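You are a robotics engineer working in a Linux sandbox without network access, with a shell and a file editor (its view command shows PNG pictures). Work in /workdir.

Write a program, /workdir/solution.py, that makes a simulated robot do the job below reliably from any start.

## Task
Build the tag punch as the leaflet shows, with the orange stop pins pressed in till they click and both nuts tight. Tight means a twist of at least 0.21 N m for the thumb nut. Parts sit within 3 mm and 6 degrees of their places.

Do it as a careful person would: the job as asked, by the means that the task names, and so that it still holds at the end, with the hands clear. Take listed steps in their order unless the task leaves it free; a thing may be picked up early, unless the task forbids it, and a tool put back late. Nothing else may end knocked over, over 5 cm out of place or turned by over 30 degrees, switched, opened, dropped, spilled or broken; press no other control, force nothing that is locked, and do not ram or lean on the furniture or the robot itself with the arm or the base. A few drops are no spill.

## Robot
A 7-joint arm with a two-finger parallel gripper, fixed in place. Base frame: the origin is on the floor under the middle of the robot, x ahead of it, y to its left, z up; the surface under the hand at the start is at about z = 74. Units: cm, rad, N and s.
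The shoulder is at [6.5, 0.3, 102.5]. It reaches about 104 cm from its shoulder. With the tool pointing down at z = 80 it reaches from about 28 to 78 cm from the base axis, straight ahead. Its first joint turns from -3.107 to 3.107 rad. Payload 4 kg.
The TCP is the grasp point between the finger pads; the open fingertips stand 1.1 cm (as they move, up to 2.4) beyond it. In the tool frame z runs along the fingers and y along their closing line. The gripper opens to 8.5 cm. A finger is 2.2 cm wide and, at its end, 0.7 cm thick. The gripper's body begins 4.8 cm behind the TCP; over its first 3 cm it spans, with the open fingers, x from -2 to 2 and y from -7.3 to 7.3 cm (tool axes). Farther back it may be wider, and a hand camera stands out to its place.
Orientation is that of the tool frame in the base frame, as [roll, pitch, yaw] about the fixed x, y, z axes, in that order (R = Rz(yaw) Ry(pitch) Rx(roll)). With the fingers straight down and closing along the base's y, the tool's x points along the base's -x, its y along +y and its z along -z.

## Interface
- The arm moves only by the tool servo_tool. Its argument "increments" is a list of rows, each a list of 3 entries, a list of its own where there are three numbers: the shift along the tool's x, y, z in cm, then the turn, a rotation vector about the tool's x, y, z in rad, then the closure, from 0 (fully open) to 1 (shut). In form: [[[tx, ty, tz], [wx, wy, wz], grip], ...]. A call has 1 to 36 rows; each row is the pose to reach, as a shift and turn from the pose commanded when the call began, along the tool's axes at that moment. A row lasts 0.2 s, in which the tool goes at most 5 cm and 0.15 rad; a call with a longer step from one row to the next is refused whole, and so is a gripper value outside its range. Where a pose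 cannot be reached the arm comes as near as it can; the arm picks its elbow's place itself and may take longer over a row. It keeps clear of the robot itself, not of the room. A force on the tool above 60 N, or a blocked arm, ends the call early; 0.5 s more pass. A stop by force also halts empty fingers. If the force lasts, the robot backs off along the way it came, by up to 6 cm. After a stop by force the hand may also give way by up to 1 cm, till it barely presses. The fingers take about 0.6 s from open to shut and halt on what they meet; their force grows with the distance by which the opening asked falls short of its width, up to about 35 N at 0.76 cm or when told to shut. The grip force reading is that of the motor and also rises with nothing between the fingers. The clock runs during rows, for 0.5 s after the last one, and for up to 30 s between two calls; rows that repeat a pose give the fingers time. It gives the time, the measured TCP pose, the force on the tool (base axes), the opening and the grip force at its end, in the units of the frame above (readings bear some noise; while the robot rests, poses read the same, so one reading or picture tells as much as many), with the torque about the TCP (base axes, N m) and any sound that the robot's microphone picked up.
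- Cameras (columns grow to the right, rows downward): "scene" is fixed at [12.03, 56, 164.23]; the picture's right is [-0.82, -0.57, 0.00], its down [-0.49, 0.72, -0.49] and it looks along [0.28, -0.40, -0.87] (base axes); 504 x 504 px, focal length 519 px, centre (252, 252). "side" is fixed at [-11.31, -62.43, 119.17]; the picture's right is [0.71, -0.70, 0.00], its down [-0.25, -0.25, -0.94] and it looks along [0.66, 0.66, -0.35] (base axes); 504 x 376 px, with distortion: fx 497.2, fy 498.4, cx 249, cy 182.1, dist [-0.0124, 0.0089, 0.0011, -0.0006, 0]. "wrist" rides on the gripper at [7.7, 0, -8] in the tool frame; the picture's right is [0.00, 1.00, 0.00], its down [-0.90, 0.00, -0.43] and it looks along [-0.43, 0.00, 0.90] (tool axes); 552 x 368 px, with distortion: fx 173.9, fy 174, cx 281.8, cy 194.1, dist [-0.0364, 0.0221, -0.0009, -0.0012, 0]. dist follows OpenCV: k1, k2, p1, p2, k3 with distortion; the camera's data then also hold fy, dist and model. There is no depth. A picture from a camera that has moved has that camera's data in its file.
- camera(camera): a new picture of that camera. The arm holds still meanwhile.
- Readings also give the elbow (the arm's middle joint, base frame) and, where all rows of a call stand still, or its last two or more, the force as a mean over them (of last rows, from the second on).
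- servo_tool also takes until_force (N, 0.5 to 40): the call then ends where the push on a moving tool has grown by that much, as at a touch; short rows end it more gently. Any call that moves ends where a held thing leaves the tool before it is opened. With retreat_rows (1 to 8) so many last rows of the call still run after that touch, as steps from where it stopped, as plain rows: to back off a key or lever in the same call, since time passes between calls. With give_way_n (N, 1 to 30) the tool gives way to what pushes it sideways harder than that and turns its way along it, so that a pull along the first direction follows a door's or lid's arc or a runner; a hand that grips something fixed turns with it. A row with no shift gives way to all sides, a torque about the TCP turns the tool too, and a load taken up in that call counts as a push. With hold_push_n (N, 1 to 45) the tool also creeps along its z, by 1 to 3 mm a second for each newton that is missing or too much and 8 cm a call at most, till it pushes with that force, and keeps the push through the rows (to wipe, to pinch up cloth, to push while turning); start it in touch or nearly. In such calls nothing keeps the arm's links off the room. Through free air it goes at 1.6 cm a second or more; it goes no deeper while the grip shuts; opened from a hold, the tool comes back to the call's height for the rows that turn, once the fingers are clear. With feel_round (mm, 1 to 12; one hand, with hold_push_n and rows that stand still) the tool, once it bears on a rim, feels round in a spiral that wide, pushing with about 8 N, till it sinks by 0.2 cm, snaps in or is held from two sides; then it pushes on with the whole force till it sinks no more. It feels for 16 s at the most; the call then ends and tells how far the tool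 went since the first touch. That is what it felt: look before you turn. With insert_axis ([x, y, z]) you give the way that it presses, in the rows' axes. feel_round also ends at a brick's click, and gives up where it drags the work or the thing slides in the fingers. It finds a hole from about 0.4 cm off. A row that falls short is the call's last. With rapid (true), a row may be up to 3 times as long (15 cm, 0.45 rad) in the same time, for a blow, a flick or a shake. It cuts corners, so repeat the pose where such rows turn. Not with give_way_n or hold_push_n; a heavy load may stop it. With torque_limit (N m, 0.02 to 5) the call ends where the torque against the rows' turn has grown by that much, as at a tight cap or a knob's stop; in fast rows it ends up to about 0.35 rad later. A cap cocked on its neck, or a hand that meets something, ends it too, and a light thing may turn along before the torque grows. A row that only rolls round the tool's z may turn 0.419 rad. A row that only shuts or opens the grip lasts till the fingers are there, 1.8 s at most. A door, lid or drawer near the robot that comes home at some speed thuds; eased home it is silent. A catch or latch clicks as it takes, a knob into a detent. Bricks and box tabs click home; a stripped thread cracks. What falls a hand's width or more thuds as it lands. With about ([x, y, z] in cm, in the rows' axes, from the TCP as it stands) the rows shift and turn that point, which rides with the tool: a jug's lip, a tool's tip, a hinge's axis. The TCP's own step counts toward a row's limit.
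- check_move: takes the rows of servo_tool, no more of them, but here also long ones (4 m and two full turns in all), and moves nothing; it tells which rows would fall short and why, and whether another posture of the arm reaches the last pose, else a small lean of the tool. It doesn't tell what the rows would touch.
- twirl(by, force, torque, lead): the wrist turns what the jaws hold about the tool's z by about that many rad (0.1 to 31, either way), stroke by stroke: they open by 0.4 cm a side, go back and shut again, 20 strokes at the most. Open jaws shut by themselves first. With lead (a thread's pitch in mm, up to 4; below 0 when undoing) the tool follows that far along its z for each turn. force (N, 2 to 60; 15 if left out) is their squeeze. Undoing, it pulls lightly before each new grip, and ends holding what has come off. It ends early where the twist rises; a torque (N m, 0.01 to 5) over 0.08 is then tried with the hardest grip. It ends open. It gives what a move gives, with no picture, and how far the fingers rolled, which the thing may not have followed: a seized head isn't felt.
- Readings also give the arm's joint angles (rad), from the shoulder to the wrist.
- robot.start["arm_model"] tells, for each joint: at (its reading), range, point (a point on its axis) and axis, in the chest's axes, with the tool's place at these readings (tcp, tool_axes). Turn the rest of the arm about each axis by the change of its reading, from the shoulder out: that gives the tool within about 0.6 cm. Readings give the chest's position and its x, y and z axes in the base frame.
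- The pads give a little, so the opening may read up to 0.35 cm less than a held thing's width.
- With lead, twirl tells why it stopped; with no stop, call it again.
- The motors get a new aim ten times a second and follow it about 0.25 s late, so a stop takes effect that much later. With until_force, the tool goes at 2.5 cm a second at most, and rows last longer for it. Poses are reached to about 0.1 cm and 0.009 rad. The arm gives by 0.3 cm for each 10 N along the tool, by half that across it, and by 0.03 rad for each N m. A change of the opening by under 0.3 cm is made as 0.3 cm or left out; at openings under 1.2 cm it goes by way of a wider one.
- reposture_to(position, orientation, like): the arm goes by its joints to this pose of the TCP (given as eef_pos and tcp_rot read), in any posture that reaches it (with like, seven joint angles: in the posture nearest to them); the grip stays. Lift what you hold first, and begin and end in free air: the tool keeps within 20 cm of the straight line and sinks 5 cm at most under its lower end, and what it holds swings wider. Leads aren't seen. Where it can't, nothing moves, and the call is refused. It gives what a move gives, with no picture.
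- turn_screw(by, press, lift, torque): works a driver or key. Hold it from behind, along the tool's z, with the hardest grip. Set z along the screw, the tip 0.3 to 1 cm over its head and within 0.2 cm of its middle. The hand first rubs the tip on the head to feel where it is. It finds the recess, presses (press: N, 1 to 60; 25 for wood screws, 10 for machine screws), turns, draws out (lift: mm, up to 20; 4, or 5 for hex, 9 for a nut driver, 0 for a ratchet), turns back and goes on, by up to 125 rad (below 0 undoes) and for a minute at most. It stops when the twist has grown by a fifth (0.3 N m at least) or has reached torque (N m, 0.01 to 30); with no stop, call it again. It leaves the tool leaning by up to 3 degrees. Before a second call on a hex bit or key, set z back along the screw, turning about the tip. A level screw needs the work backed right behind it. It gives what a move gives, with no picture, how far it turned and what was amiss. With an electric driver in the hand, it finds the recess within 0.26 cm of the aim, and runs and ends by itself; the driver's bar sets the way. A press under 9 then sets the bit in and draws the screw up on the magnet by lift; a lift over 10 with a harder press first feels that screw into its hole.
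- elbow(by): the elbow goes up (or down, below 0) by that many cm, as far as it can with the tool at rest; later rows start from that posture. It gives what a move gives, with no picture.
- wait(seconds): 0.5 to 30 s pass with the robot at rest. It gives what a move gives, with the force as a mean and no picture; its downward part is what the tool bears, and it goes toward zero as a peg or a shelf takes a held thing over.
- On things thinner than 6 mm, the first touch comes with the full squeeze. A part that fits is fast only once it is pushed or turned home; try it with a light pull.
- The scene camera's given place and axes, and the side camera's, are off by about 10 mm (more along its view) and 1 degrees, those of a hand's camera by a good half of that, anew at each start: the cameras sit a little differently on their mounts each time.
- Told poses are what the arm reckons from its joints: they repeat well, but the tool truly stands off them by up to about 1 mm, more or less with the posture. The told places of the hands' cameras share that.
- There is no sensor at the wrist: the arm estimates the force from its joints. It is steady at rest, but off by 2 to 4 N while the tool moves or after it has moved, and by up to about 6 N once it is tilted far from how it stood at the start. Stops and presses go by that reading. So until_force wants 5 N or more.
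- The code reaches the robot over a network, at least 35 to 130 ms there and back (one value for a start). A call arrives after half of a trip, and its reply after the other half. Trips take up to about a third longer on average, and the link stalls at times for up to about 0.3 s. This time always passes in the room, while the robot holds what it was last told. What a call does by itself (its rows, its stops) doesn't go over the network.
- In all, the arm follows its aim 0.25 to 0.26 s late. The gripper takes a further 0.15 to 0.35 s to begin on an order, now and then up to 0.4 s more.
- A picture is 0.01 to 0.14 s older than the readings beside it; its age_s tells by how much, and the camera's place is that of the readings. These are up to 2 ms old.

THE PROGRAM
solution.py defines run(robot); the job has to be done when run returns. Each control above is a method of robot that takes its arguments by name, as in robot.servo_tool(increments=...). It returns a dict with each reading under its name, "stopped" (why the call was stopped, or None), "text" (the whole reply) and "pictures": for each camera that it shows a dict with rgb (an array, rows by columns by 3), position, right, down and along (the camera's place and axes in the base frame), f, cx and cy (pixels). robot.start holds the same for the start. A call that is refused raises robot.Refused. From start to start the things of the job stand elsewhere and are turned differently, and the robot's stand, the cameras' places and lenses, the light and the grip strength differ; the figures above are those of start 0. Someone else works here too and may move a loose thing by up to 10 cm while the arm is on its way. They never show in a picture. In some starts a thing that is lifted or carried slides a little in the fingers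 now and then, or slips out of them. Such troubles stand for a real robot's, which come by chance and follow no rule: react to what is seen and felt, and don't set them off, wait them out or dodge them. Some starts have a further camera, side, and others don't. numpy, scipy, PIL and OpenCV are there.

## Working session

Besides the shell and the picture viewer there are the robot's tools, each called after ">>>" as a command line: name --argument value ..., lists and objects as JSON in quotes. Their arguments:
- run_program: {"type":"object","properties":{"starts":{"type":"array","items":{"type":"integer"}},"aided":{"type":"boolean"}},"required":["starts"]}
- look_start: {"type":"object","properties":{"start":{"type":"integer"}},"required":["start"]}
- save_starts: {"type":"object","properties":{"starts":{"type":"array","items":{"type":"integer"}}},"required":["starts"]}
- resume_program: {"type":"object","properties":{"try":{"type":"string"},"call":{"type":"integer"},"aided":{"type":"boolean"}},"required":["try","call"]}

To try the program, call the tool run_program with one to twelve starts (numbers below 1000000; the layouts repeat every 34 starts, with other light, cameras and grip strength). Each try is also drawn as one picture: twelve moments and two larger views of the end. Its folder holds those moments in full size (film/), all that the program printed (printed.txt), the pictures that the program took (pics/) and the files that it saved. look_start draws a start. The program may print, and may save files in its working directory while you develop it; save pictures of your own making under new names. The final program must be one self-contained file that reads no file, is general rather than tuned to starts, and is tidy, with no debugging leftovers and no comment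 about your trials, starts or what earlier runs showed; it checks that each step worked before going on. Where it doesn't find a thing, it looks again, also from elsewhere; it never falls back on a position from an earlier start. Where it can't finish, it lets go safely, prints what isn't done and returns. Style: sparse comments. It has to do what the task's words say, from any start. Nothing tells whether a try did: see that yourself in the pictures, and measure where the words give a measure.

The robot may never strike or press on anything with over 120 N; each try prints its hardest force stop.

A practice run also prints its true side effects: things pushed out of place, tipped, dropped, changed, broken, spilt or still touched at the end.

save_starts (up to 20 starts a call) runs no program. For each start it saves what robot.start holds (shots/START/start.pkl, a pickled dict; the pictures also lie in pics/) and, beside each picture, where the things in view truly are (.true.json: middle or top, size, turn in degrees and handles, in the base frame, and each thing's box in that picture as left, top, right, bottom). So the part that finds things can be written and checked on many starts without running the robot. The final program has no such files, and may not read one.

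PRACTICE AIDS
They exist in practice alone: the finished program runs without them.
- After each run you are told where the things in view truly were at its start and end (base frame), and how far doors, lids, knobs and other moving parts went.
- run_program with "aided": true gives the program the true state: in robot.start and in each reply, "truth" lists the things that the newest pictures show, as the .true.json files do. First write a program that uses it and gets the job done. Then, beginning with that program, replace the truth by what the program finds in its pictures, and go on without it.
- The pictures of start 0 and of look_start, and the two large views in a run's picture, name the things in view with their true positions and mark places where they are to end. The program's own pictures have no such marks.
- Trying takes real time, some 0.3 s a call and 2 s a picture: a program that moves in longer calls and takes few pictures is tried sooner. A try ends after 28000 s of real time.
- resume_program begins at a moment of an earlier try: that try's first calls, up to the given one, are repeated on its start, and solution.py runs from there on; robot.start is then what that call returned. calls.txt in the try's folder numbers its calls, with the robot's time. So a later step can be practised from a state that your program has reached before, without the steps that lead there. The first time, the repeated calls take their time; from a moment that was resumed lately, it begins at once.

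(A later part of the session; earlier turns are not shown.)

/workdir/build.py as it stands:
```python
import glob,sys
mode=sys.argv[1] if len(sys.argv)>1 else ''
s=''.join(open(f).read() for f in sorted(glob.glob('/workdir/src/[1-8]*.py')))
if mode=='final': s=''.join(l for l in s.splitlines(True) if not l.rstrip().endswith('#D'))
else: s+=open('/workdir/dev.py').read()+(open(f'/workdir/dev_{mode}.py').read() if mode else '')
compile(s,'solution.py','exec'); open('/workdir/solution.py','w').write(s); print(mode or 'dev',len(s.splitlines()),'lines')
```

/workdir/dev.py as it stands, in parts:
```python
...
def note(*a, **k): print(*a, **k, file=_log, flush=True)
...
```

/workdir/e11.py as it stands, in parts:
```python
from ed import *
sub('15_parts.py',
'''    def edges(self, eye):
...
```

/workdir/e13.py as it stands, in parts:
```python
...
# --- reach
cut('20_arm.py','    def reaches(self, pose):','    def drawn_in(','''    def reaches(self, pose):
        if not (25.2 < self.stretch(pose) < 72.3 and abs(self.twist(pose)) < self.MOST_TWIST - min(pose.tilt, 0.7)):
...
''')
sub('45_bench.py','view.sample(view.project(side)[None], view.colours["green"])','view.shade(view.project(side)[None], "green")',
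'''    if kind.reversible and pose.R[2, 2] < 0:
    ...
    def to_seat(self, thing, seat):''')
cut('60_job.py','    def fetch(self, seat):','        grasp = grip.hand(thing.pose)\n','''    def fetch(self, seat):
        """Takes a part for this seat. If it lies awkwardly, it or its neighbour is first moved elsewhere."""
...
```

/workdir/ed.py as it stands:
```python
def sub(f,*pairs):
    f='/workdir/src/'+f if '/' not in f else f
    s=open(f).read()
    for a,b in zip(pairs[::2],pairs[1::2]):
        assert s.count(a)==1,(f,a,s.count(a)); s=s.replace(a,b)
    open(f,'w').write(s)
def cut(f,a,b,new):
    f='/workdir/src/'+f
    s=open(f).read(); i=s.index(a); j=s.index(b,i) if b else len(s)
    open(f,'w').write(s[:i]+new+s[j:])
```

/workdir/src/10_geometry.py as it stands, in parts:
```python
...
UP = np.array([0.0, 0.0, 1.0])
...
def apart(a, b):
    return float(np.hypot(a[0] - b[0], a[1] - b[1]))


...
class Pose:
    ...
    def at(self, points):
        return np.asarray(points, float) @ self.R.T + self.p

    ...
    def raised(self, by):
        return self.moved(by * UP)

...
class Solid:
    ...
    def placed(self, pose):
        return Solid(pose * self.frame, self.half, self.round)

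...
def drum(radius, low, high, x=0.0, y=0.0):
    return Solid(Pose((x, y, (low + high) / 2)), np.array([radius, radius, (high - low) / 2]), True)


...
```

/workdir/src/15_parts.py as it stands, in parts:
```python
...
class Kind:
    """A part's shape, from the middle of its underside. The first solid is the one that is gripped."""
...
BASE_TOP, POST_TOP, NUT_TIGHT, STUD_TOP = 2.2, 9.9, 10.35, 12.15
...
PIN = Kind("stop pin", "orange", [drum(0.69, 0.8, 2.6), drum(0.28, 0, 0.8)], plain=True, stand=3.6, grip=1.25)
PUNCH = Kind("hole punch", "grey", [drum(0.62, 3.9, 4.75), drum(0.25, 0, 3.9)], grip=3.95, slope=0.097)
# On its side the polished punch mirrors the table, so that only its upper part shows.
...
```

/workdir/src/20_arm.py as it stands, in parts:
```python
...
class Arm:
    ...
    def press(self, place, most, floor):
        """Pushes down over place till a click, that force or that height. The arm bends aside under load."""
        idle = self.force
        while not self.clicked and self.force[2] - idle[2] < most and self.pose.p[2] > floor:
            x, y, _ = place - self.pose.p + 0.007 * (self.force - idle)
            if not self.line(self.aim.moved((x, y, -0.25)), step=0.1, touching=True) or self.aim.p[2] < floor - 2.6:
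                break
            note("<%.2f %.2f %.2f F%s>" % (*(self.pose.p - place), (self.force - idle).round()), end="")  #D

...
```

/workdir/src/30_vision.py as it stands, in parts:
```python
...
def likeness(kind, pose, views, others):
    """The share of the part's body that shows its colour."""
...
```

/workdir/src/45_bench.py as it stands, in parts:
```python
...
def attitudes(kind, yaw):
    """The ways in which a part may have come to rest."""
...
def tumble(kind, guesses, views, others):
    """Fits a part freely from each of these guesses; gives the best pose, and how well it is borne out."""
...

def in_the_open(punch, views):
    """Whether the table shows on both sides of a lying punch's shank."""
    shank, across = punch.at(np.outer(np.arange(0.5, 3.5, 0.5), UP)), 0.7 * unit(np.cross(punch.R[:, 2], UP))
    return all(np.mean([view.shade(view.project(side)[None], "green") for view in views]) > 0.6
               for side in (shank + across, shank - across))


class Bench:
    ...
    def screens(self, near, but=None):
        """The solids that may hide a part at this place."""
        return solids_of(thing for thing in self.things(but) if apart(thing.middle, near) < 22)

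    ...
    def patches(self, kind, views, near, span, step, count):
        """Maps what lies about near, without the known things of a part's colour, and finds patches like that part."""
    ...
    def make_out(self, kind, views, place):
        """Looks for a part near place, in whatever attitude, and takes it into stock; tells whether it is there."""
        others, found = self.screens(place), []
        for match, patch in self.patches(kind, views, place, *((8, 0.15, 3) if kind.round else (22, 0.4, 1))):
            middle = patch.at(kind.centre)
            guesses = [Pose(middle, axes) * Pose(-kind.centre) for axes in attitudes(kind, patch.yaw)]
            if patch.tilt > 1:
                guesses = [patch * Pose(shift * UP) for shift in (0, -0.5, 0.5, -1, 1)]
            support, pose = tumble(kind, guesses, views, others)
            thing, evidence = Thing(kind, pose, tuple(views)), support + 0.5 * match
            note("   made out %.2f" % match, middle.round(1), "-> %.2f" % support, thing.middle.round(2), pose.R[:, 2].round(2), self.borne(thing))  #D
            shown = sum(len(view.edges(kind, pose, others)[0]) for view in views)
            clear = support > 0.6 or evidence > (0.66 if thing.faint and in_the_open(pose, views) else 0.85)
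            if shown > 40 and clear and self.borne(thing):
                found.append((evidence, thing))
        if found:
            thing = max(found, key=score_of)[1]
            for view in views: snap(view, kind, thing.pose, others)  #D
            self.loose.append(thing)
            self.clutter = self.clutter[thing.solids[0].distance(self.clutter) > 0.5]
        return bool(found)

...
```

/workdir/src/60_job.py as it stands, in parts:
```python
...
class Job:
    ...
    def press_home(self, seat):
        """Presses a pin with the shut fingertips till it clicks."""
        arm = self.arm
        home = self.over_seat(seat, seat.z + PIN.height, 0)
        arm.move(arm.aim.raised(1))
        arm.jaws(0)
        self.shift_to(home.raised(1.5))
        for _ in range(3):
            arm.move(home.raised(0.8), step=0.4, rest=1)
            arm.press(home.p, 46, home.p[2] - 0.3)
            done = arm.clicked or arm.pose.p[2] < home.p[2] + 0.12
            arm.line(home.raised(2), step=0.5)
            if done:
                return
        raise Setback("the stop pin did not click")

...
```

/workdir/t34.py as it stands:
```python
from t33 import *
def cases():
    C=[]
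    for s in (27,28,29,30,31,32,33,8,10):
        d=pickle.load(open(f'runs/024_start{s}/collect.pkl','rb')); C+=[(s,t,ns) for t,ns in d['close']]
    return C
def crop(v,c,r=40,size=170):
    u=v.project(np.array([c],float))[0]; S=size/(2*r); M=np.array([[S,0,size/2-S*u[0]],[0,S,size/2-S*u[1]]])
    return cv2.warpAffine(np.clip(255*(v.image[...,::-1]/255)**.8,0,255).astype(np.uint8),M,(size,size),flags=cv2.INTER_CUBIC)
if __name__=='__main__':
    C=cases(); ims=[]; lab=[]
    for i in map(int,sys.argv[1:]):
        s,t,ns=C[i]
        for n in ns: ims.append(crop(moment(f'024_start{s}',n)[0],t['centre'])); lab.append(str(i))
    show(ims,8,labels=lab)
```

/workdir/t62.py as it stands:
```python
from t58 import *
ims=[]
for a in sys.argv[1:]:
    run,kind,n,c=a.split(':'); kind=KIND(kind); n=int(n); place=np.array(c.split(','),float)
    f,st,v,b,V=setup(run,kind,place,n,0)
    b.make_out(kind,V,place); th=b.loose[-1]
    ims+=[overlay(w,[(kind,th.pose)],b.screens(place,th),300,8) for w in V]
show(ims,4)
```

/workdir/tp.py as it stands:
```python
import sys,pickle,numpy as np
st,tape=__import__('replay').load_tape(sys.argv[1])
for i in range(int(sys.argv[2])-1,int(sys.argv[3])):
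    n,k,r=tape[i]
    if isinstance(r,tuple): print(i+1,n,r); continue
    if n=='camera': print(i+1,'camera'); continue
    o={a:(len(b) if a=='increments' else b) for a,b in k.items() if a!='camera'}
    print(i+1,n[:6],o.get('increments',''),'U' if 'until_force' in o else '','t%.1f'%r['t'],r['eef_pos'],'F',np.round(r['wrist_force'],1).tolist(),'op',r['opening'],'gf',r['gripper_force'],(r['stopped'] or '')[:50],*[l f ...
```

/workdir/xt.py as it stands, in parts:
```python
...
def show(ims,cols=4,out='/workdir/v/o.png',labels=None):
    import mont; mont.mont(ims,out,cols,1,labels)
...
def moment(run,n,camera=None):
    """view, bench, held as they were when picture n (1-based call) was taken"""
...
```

```bash
cd /workdir; grep -n -B1 'SETBACK #527' runs/032_start75/log.txt | cut -c1-3500 | fold -w 250 | head -20; grep -A7 '^recover t[0-9]* #527' runs/032_start75/log.txt | cut -c1-300; python3 tp.py 032_start75 1 1468 | grep -i 'stopped in' | grep -v ' U ' | cut -c1-200; grep -A8 '^recover t[0-9]* #\(373\|421\)' runs/032_start77/log.txt | cut -c1-250; grep -A6 '#404 leads' runs/032_start77/log.txt | cut -c1-250
```

```text
100-  spin 1.57 twist -0.0 hold[0.61 [ 0.01 -0.03  0.  ] [ 0.001  0.015 -0.   ] | 0.66 [-0.1  -0.02 -0.1 ] 0.07] base[0.95 [ 0.01 -0.05] -0.000] base[1.00 [-0.02  0.03] 0.001] <0.01 0.01 -0.01 F[-2. -0.  3.]><-0.00 0.01 -0.01 F[-2. -1.  7.]><-0.00 0.
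01 -0.01 F[-3. -2. 10.]><-0.00 0.02 -0.02 F[-4. -4. 15.]><-0.00 0.01 -0.02 F[-4. -4. 18.]><-0.00 0.01 -0.02 F[-5. -5. 22.]><-0.00 0.04 -0.10 F[-4. -4. 22.]><-0.00 0.04 -0.10 F[-5. -4. 26.]>(0.7 0.4 -1.0 F33)<-0.02 -0.01 -0.11 F[-1. -1.  3.]><-0.02 -0
.01 -0.11 F[-2. -3.  8.]><0.03 0.04 -0.11 F[-3. -3. 11.]><0.02 0.03 -0.11 F[-2. -3. 15.]><0.02 0.03 -0.11 F[-3. -4. 18.]><0.01 0.03 -0.11 F[-3. -4. 22.]><0.01 0.03 -0.11 F[-4. -4. 25.]>(0.6 0.7 -1.1 F28)<-0.01 -0.00 -0.13 F[-1. -1.  3.]><-0.01 -0.00 
-0.13 F[-2. -2.  7.]><-0.01 -0.00 -0.13 F[-3. -4. 11.]><-0.01 -0.00 -0.13 F[-4. -4. 15.]><-0.01 -0.00 -0.13 F[-5. -5. 18.]><-0.01 -0.00 -0.13 F[-5. -6. 22.]><0.00 0.01 -0.13 F[-5. -7. 25.]>(-0.2 -0.4 -1.3 F30)<-0.01 -0.01 -0.13 F[-1. -2.  4.]><-0.01 
-0.00 -0.13 F[-2. -3.  7.]><-0.01 -0.00 -0.13 F[-3. -4. 12.]><-0.01 -0.00 -0.13 F[-4. -5. 15.]><-0.01 -0.01 -0.13 F[-4. -5. 18.]><-0.01 -0.00 -0.13 F[-5. -6. 22.]><0.00 -0.00 -0.13 F[-6. -7. 26.]>(1.2 0.1 -1.3 F30)<-0.02 -0.01 -0.13 F[-1. -1.  4.]><-
0.02 -0.01 -0.13 F[-2. -3.  8.]><-0.02 -0.01 -0.13 F[-3. -4. 11.]><-0.01 -0.01 -0.13 F[-4. -6. 16.]><-0.01 -0.01 -0.13 F[-5. -5. 19.]><-0.02 -0.01 -0.13 F[-5. -6. 23.]><-0.01 0.00 -0.13 F[-6. -7. 26.]>(-0.6 0.8 -1.3 F29)<0.01 -0.02 -0.14 F[-1. -1.  3
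.]><0.01 -0.02 -0.14 F[-2. -2.  6.]><0.03 0.02 -0.14 F[-2. -4. 10.]><0.03 0.01 -0.14 F[-2. -4. 13.]><0.03 0.01 -0.14 F[-2. -5. 17.]><0.03 0.01 -0.15 F[-3. -6. 20.]><0.02 0.01 -0.15 F[-3. -5. 24.]><0.02 0.01 -0.15 F[-4. -6. 27.]>(0.8 -1.3 -1.5 F31)<-0
.03 -0.04 -0.14 F[-1. -1.  3.]><0.06 0.08 -0.14 F[-2. -2.  5.]><0.05 0.08 -0.14 F[-2. -2. 10.]><0.04 0.07 -0.14 F[-2. -2. 12.]><0.04 0.07 -0.14 F[-1. -1. 16.]><0.04 0.07 -0.14 F[-2. -2. 19.]><0.04 0.06 -0.14 F[-2. -1. 22.]><0.03 0.06 -0.14 F[-1. -1. 
25.]>(2.0 1.3 -1.3 F29)<-0.01 0.01 -0.12 F[-0.  0.  4.]><0.00 0.02 -0.12 F[-2. -1.  7.]><0.00 0.01 -0.12 F[-2. -2. 11.]><0.00 0.01 -0.12 F[-4. -4. 16.]><0.00 0.02 -0.12 F[-4. -4. 19.]><-0.01 0.01 -0.13 F[-3. -3. 21.]><-0.01 0.01 -0.13 F[-4. -4. 26.]>
(-0.9 -0.2 -1.3 F29)<-0.00 0.00 -0.13 F[-1. -2.  4.]><-0.00 0.00 -0.14 F[-2. -2.  7.]><0.01 0.00 -0.14 F[-3. -4. 12.]><0.01 0.00 -0.14 F[-4. -4. 14.]><-0.00 0.00 -0.14 F[-4. -5. 18.]><0.01 0.00 -0.14 F[-5. -6. 22.]><0.01 0.00 -0.14 F[-5. -7. 26.]>(1.
7 -0.7 -1.4 F29)<0.03 0.00 -0.16 F[ 0. -1.  4.]><0.03 0.00 -0.16 F[-1. -2.  8.]><0.03 0.00 -0.16 F[-2. -3. 12.]><0.02 -0.01 -0.16 F[-2. -4. 14.]><0.02 -0.01 -0.16 F[-3. -5. 19.]><0.02 -0.01 -0.16 F[-4. -6. 22.]><0.02 -0.01 -0.16 F[-3. -5. 26.]>(-0.1 
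1.3 -1.6 F28)<-0.00 -0.03 -0.15 F[-1. -1.  4.]><-0.00 -0.03 -0.15 F[-2. -2.  7.]><0.02 0.03 -0.16 F[-2. -4. 12.]><0.01 0.02 -0.16 F[-2. -4. 14.]><0.01 0.02 -0.16 F[-3. -5. 18.]><0.01 0.02 -0.16 F[-4. -6. 22.]><0.01 0.02 -0.16 F[-4. -6. 25.]>(-0.1 -1.
6 -1.6 F29)<0.04 -0.02 -0.16 F[-0. -1.  4.]><0.04 -0.02 -0.16 F[-1. -3.  8.]><0.04 -0.02 -0.16 F[-2. -5. 12.]><0.03 -0.02 -0.16 F[-2. -5. 15.]><0.04 -0.02 -0.16 F[-3. -6. 19.]><0.03 -0.02 -0.17 F[-2. -6. 22.]><0.03 -0.02 -0.17 F[-4. -7. 26.]>(2.1 0.3
 -1.7 F29)
101:  SETBACK #527 the stop pin did not go in []
recover t866 #527 
  set down at [64.9  1.9 74. ] tilt 0.0 twist -0.0 hold[0.53 [-0.15 -0.01  0.  ] [0.005 0.034 0.   ] | 0.76 [-0.12 -0.01  0.15] 0.08] SLID down 0.05 F[-1. -0.  6.]
base [0.91, 0.91] [39.284 46.692 74.017] -0.74
leaflet 0.93 [63.3 54.4 74.5] -0.64
base[0.91 [0.   0.01] 0.000] mount [0.357 0.105 0.479] [0.001 0.005 0.005]
leaflet 0.94 [63.3 54.4 74.5] -0.64
   pin block 0.98/0.62;   washer stand 0.84/0.43 0.28/0.28;   die plate 1.00/0.86 0.17/0.47;   stripper plate 0.99/0.34;   punch plate 0.87/0.67 0.11/0.29;   head plate 0.98/0.61 0.38/0.34;   stop pin 0.31/0.28 0.11/0.26;   spacer collar 0.99/0.92 1.00/0.80 0.43/0.66;   rubber spring 0.95/0.91 0.95/

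178 servo_ 16  t273.7 [44.7, 46.7, 85.99] F [0.5, -0.1, 1.1] op 0.0 gf 34.3 stopped in row 15: the held thing left the tool; t heard: thud
730 servo_ 3  t1194.8 [44.67, 46.56, 80.35] F [-1.4, -1.2, 4.1] op 0.0 gf 38.7 stopped in row 3: the force on the tool passed its heard: snap
1044 servo_ 18  t1709.6 [25.67, 47.66, 90.44] F [0.0, 0.9, 0.3] op 2.07 gf 0.1 stopped in row 12: the held thing left the tool; t heard: thud
recover t633 #373 base [0.7, 0.7] [26.881 44.896 74.006] 2.506
leaflet 0.98 [43.6 59.6 74.5] -0.82
base[0.64 [-0.  0.] -0.000] mount [-0.187  0.344 -0.557] [ 0.003  0.018 -0.004]
seen[0.85 0.92 [-0.03 -0.02  5.71]] leaflet 0.98 [43.6 59.6 74.5] -0.81
   pin block 0.98/0.77 0.10/0.31;   washer stand 0.36/0.49 0.37/0.46;   die plate 0.20/0.46 0.16/0.40;   stripper plate 0.99/0.76 0.98/0.26;   punch plate 0.86/0.62 0.32/0.37;   head plate 1.00/0.82 0.45/0.33;   spacer collar 0.99/0.93 1.00/0.76 0.47

die plate t686 #404 leads 0.41[26.9 44.7 83.4] 0.40[81.4 57.7 78.4]

  search at [26.9 45.2 84.5] #405
--
recover t727 #421 base [0.82, 0.82] [26.922 44.848 74.003] 2.506
leaflet 1.00 [43.7 59.5 74.5] -0.81
base[0.86 [ 0.03 -0.01] 0.000] mount [-0.187  0.344 -0.557] [ 0.003  0.018 -0.004]
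seen[0.81 0.97 [0.01 0.01 0.03]] leaflet 1.00 [43.7 59.5 74.5] -0.81
   pin block 0.99/0.70 0.07/0.27;   washer stand 0.45/0.49 0.32/0.48;   stripper plate 1.00/0.77 0.98/0.26;   punch plate 0.80/0.71 0.19/0.37;   head plate 0.99/0.84 0.45/0.40;   spacer collar 1.00/0.95 0.99/0.90 0.45/0.71;   rubber spring 0.94/0.84 

spacer collar t779 #451 unwind [1.742, 0.728, 0.979, 1.573, -0.637, 1.185, -1.4]

  drag [10.  46.1 74.4] [0. 4. 0.] tilt 0.0 down -0.59 F[-0.  0.  6.]
die plate t686 #404 leads 0.41[26.9 44.7 83.4] 0.40[81.4 57.7 78.4]

  search at [26.9 45.2 84.5] #405
   made out 0.37 [25.7 44.8 81.4] -> 0.26 [25.96 44.92 81.95] [-0.38 -0.52  0.76] True

  search at [81.4 57.7 78.4] #413
   made out 0.45 [77.  59.7 79.4] -> 0.22 [75.65 59.8  79.88] [-0.22 -0.26  0.94] False
```

```bash
cd /workdir; cat sn.py; python3 tp.py 032_start75 385 412 | cut -c1-120
```

```text
import sys,pickle,mont
s=pickle.load(open(f'/workdir/runs/{sys.argv[1]}/snaps.pkl','rb'))
a,b=(int(sys.argv[2]),int(sys.argv[3])) if len(sys.argv)>3 else (0,999)
sc=float(sys.argv[4]) if len(sys.argv)>4 else 1
mont.mont(s[a:b],'/workdir/v/o.png',int(10/sc),sc)
385 servo_ 1  t676.0 [64.78, -0.1, 76.11] F [0.3, -1.3, 0.9] op 1.37 gf 47.4 
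386 servo_ 1  t677.0 [64.77, -0.1, 76.1] F [0.0, -1.6, 0.2] op 2.26 gf 0.0 
387 servo_ 4  t678.3 [64.76, -0.11, 78.62] F [0.5, -1.0, -2.0] op 2.26 gf 0.1 
388 servo_ 14  t681.8 [64.75, -0.06, 110.04] F [-0.1, -1.8, -1.7] op 2.26 gf 0.2 
389 repost   t687.0 [47.94, -0.05, 109.96] F [1.8, 1.0, 0.1] op 2.26 gf 0.1 
390 servo_ 1  t688.3 [47.95, -0.05, 109.97] F [1.8, 1.0, 0.3] op 2.77 gf 0.1 
391 servo_ 13  t691.5 [64.91, 1.89, 86.65] F [1.2, 0.9, 0.0] op 2.77 gf 0.1 
392 camera
393 servo_ 5  t693.1 [65.02, 1.88, 80.21] F [1.4, 0.3, 0.9] op 2.77 gf 0.0 
394 camera
395 servo_ 1  t694.0 [65.01, 1.87, 80.22] F [1.3, 0.4, 0.7] op 2.77 gf 0.0 
396 servo_ 8 U t696.3 [64.93, 1.87, 77.65] F [0.0, 0.0, 0.6] op 2.77 gf 0.1 
397 camera
398 servo_ 1  t697.6 [64.96, 1.85, 77.7] F [-0.2, -0.3, 1.5] op 1.37 gf 47.6 
399 servo_ 7  t699.5 [65.01, 1.82, 81.67] F [1.0, 0.7, -0.1] op 1.37 gf 47.8 
400 servo_ 26  t705.4 [44.58, 46.61, 83.44] F [0.6, 0.3, 0.9] op 1.37 gf 47.8 
401 camera
402 servo_ 1  t706.4 [44.52, 46.59, 83.39] F [1.0, 1.3, 1.4] op 1.37 gf 47.4 
403 servo_ 4  t707.8 [44.47, 46.56, 80.5] F [1.2, 1.0, 1.1] op 1.37 gf 48.3 
404 camera
405 servo_ 3  t709.0 [44.49, 46.57, 80.14] F [1.1, 0.3, 1.0] op 1.37 gf 47.9 
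406 servo_ 4  t710.4 [44.5, 46.61, 79.88] F [0.3, -1.6, 6.3] op 1.37 gf 47.5 
407 servo_ 3  t711.6 [44.57, 46.61, 79.89] F [-1.7, -1.8, 9.5] op 1.37 gf 47.6 
408 servo_ 3  t712.7 [44.56, 46.61, 79.89] F [-1.8, -2.7, 13.7] op 1.37 gf 47.7 
409 servo_ 3  t713.9 [44.56, 46.61, 79.89] F [-2.6, -3.5, 16.6] op 1.37 gf 47.5 
410 servo_ 3  t715.1 [44.56, 46.62, 79.88] F [-3.8, -5.2, 21.3] op 1.37 gf 47.6 
411 servo_ 3  t716.2 [44.56, 46.61, 79.88] F [-3.4, -5.6, 23.8] op 1.37 gf 47.7 
412 servo_ 3  t717.4 [44.56, 46.61, 79.88] F [-4.8, -6.2, 27.9] op 1.37 gf 47.5 
```

```bash
cd /workdir; cat > t64.py <<'E'
from t34 import *
ims=[]
run='032_start75'
for n,c in ((392,(64.9,1.9,75.7)),(394,(64.9,1.9,75.7)),(397,(64.9,1.9,75.7)),(401,None),(404,None)):
    v,b,held=moment(run,n); ims.append(crop(v,c or (v.hand*held.pose).at(PIN.centre),45,300))
show(ims,5)
E
python3 t64.py; python3 tp.py 032_start75 714 734 | cut -c1-200;  grep -o 'seen\[[^{]*{#730[^}]*}.*' runs/032_start75/log.txt | cut -c1-900
```

```text
714 servo_ 1  t1176.7 [44.85, 46.84, 82.82] F [0.5, 0.9, -0.5] op 2.26 gf 0.0 
715 servo_ 1  t1177.9 [44.77, 46.82, 82.83] F [0.7, 0.6, 1.1] op 0.0 gf 38.5 
716 servo_ 1  t1178.7 [44.76, 46.73, 81.89] F [-0.3, 0.5, 0.9] op 0.0 gf 38.4 
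717 servo_ 3  t1179.8 [44.72, 46.77, 81.18] F [0.3, 1.1, 0.1] op 0.0 gf 38.8 
718 servo_ 3  t1181.0 [44.76, 46.64, 80.93] F [0.4, 0.7, 0.9] op 0.0 gf 38.1 
719 servo_ 3  t1182.2 [44.77, 46.66, 80.8] F [0.2, -0.5, 2.6] op 0.0 gf 38.6 
720 servo_ 3  t1183.3 [44.76, 46.71, 80.8] F [-0.5, -2.6, 6.4] op 0.0 gf 37.9 
721 servo_ 3  t1184.5 [44.74, 46.72, 80.79] F [-1.6, -2.9, 10.8] op 0.0 gf 38.1 
722 servo_ 3  t1185.7 [44.74, 46.72, 80.78] F [-2.3, -3.8, 13.8] op 0.0 gf 37.2 
723 servo_ 3  t1186.8 [44.73, 46.71, 80.78] F [-1.7, -2.8, 16.0] op 0.0 gf 38.0 
724 servo_ 3  t1188.0 [44.73, 46.71, 80.78] F [-2.8, -4.2, 20.6] op 0.0 gf 37.9 
725 servo_ 3  t1189.2 [44.73, 46.72, 80.78] F [-3.6, -5.2, 23.6] op 0.0 gf 38.0 
726 servo_ 3  t1190.3 [44.74, 46.71, 80.78] F [-4.7, -5.5, 27.8] op 0.0 gf 37.6 
727 servo_ 3  t1191.5 [44.75, 46.72, 80.76] F [-5.4, -6.3, 30.5] op 0.0 gf 37.9 
728 servo_ 3  t1192.7 [44.75, 46.71, 80.75] F [-5.2, -5.9, 34.6] op 0.0 gf 37.0 
729 servo_ 3  t1193.8 [44.77, 46.71, 80.74] F [-5.8, -7.0, 37.4] op 0.0 gf 37.5 
730 servo_ 3  t1194.8 [44.67, 46.56, 80.35] F [-1.4, -1.2, 4.1] op 0.0 gf 38.7 stopped in row 3: the force on the tool passed its heard: snap
731 servo_ 5  t1196.4 [44.75, 46.74, 82.42] F [0.1, 1.7, -1.4] op 0.0 gf 38.5 
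732 servo_ 1  t1197.8 [44.78, 46.75, 82.34] F [1.3, 1.2, -0.8] op 5.44 gf 0.1 
733 servo_ 19  t1202.4 [18.91, 65.92, 86.54] F [0.8, 1.0, -0.1] op 5.44 gf 0.0 
734 camera
seen[0.75 0.47 [ 0.    0.01 -0.19]] <0.01 -0.07 0.51 F[ 0. -0.  1.]><0.02 -0.05 0.38 F[-0. -2.  2.]><0.01 0.00 0.38 F[-1. -4.  6.]><-0.01 0.01 0.37 F[-2. -4. 11.]><-0.01 0.01 0.36 F[-3. -5. 14.]><-0.02 0.00 0.36 F[-2. -4. 16.]><-0.02 0.00 0.36 F[-3. -5. 20.]><-0.02 0.01 0.36 F[-4. -6. 24.]><-0.01 0.00 0.36 F[-5. -7. 28.]><-0.00 0.01 0.34 F[-6. -7. 30.]><-0.00 0.00 0.33 F[-6. -7. 34.]><0.02 0.00 0.32 F[-6. -8. 37.]>{#730 heard: snap stops so far: 1, the hardest at 60 N stopped in row 3: the force on the tool passed its limit at 60 N (the readings are from after the stop); the commanded pose is now the measured one} 
```

View /workdir/v/o.png

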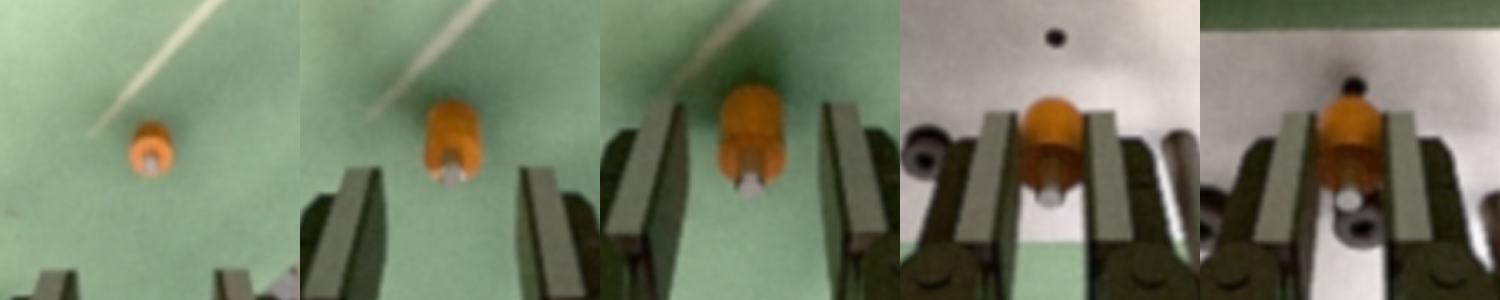

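```bash
cd /workdir; grep -n 'search at' runs/032_start75/log.txt | sed -n 3,6p;  python3 tp.py 032_start75 340 384 | grep -n camera | tr '\n' ' '; python3 t62.py "032_start75:stop pin:281:49.6,48.6,74.7" "032_start75:stop pin:325:54.6,42.3,74.7" "032_start75:stop pin:353:64.5,1.8,74.7" | grep True
```

```text
30:  search at [40.6 62.1 74.9] #65
54:  search at [44.7 46.7 86. ] #211
70:  search at [48.6 47.6 74.9] #281
85:  search at [49.7 48.6 74.7] #325
2:341 camera 17:356 camera 19:358 camera 21:360 camera 23:362 camera 27:366 camera 29:368 camera 32:371 camera 37:376 camera    made out 0.87 [49.7 48.6 75.2] -> 0.59 [49.74 48.64 74.69] [-0.75 -0.66  0.  ] True
   made out 0.78 [54.7 42.3 74.7] -> 0.75 [54.74 42.31 74.69] [-0.86 -0.51  0.  ] True
   made out 0.74 [64.6  1.8 74.7] -> 0.67 [64.64  1.82 74.69] [-0.46 -0.89 -0.  ] True
```

View /workdir/v/o.png

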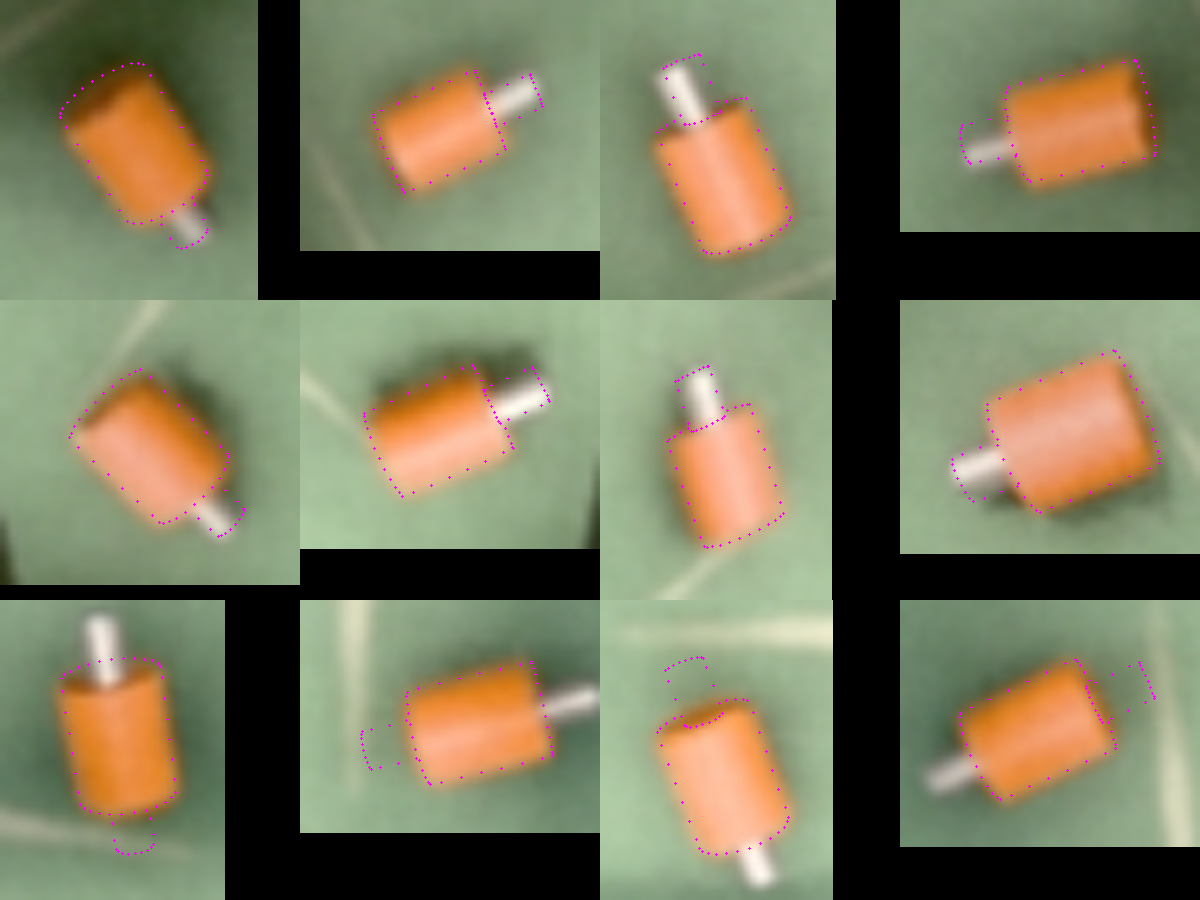

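```bash
cd /workdir; cat > e14.py <<'E'
from ed import *
sub('15_parts.py','''PUNCH = Kind(''','''SHANK = Kind("stop pin's shank", "grey", [drum(0.15, 0, 0.8)])
PUNCH = Kind(''')
sub('45_bench.py','''def in_the_open(''','''def right_way_round(pin, views, others):
    """A pin's outline is much the same end for end; its bright shank tells."""
    this, other = (likeness(SHANK, pose, views, others + [PIN.body.placed(pose)]) for pose in (pin, pin * PIN.flip))
    note("shank %.2f %.2f" % (this, other), end="")  #D
    return pin * PIN.flip if other > this + 0.15 else pin


def in_the_open(''')
cut('45_bench.py','''        others, found = self.screens(place), []''','''            thing, evidence =''','''        others, starts, found = self.screens(place), [], []
        for match, patch in self.patches(kind, views, place, *((8, 0.15, 3) if kind.round else (22, 0.4, 1))):
            if patch.tilt > 1:
                starts.append((match, [patch * Pose(shift * UP) for shift in (0, -0.5, 0.5, -1, 1)]))
            else:
                middle = patch.at(kind.centre)
                starts.append((match, [Pose(middle, axes) * Pose(-kind.centre) for axes in attitudes(kind, patch.yaw)]))
        if not kind.round and apart(place, self.base.middle) < 12:
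            starts.append((0.0, [self.base.pose.raised(z) for z in np.arange(BASE_TOP, STUD_TOP + 0.5, 0.6)]))
        for match, guesses in starts:
            support, pose = tumble(kind, guesses, views, others)
            if kind is PIN:
                pose = right_way_round(pose, views, others)
''')
sub('45_bench.py','% match, middle.round(1), "->','% match, guesses[0].at(kind.centre).round(1), "->')
sub('20_arm.py','floor - 2.6','floor - 3.4')
sub('60_job.py','arm.press(home.p, 46,','arm.press(home.p, 51,')
E
python3 e14.py; python3 build.py; python3 t62.py "032_start75:stop pin:211:44.7,46.7,86" "032_start75:stop pin:281:49.6,48.6,74.7" "032_start75:stop pin:325:54.6,42.3,74.7" "032_start75:stop pin:353:64.5,1.8,74.7" "032_start75:stop pin:619:64.5,1.8,74.7" "031_start73:stop pin:155:49.4,37,79.3"  "031_start73:stop pin:171:14.6,63,75.7" "031_start73:stop pin:246:14.6,63,74.8" "031_start73:stop pin:350:13.7,64.4,75.1" "031_start73:stop pin:813:32.9,26.7,76.2" "031_start70:stop pin:360:55.7,30,79.3" "032_start77:die plate:405:26.9,45.2,84.5" "031_start72:stripper plate:435:43,42.9,88" | grep True
```

```text
dev 1933 lines
shank 0.76 0.00   made out 0.68 [48.6 47.6 75.2] -> 0.76 [48.64 47.56 74.87] [-0.03  0.02 -1.  ] True
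shank 0.00 0.66   made out 0.33 [38.5 52.2 78.7] -> 0.42 [38.87 51.9  79.25] [ 0.  0. -1.] True
shank 0.89 0.00   made out 0.87 [49.7 48.6 75.2] -> 0.59 [49.74 48.64 74.69] [-0.75 -0.66  0.  ] True
shank 0.93 0.00   made out 0.78 [54.7 42.3 74.7] -> 0.75 [54.74 42.31 74.69] [-0.86 -0.51  0.  ] True
shank 0.00 0.90   made out 0.74 [64.6  1.8 74.7] -> 0.67 [64.64  1.82 74.69] [0.46 0.89 0.  ] True
shank 0.59 0.00   made out 0.39 [64.3  1.8 75.2] -> 0.66 [64.48  1.87 74.84] [ 0.01  0.01 -1.  ] True
shank 0.00 0.00   made out 0.90 [49.2 37.  79.7] -> 0.79 [49.37 37.01 79.23] [-0.  0.  1.] True
shank 0.90 0.00   made out 0.93 [14.6 63.1 74.7] -> 0.56 [14.62 63.08 74.69] [-0.34 -0.94  0.  ] True
shank 0.48 0.00   made out 0.90 [13.4 63.9 75.2] -> 0.58 [13.53 64.02 74.69] [-0.59 -0.81  0.  ] True
shank 0.75 0.00   made out 0.91 [13.8 64.1 75.2] -> 0.54 [13.84 64.2  74.69] [-0.38 -0.93 -0.  ] True
shank 0.00 0.00   made out 0.60 [32.7 26.7 76.7] -> 0.83 [32.83 26.69 75.7 ] [-0.  0.  1.] True
shank 0.00 0.00   made out 0.94 [55.5 30.  79.7] -> 0.82 [55.67 30.   79.24] [-0. -0.  1.] True
shank 0.00 0.93   made out 0.87 [50.9 25.2 79.2] -> 0.74 [50.87 25.18 79.14] [-0.27 -0.96 -0.03] True
   made out 0.37 [25.7 44.8 81.4] -> 0.26 [25.95 44.92 81.94] [-0.38 -0.52  0.76] True
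   made out 0.87 [42.2 42.1 81.4] -> 0.82 [42.96 42.82 81.84] [0.08 0.04 1.  ] True
   made out 0.00 [43.  42.8 76.6] -> 0.82 [42.96 42.82 81.84] [0.08 0.04 1.  ] True
```

```bash
cd /workdir && ls && wc -l src/*.py solution.py && python3 t62.py "032_start77:die plate:405:26.9,45.2,84.5"
```

```text
__pycache__
bak
build.py
dev.py
dev_collect.py
dev_drag.py
dev_drops.py
dev_quick.py
e1.py
e10.py
e11.py
e12.py
e13.py
e14.py
e2.py
e3.py
e4.py
e5.py
e6.py
e7.py
e8.py
e9.py
ed.py
g1.py
g2.py
g3.py
lg.py
lg2.py
mont.py
p_base.pkl
pic.py
pics
pp.py
replay.py
rp.py
runs
shots
sn.py
solution.py
src
st.py
start0
t1.py
t10.py
t11.py
t12.py
t13.py
t14.py
t15.py
t16.py
t17.py
t18.py
t19.py
t2.py
t20.py
t21.py
t22.py
t23.py
t3.py
t30.py
t31.py
t32.py
t33.py
t34.py
t35.py
t36.py
t37.py
t38.py
t39.py
t4.py
t40.py
t41.py
t42.py
t43.py
t44.py
t45.py
t46.py
t47.py
t48.py
t49.py
t5.py
t50.py
t51.py
t52.py
t53.py
t54.py
t55.py
t56.py
t57.py
t58.py
t59.py
t6.py
t60.py
t61.py
t62.py
t63.py
t64.py
t7.py
t8.py
t9.py
tp.py
truth.py
v
x1.py
xe.py
xlib.py
xt.py
xv.py
   189 src/10_geometry.py
   173 src/15_parts.py
   167 src/20_arm.py
   174 src/30_vision.py
   150 src/40_plan.py
   297 src/45_bench.py
    32 src/50_room.py
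   189 src/55_grips.py
   503 src/60_job.py
  1933 solution.py
  3807 total
   made out 0.37 [25.7 44.8 81.4] -> 0.26 [25.95 44.92 81.94] [-0.38 -0.52  0.76] True
   made out 0.00 [26.9 44.9 76.6] -> 0.87 [26.87 44.88 76.64] [-0.01 -0.01  1.  ] False
```

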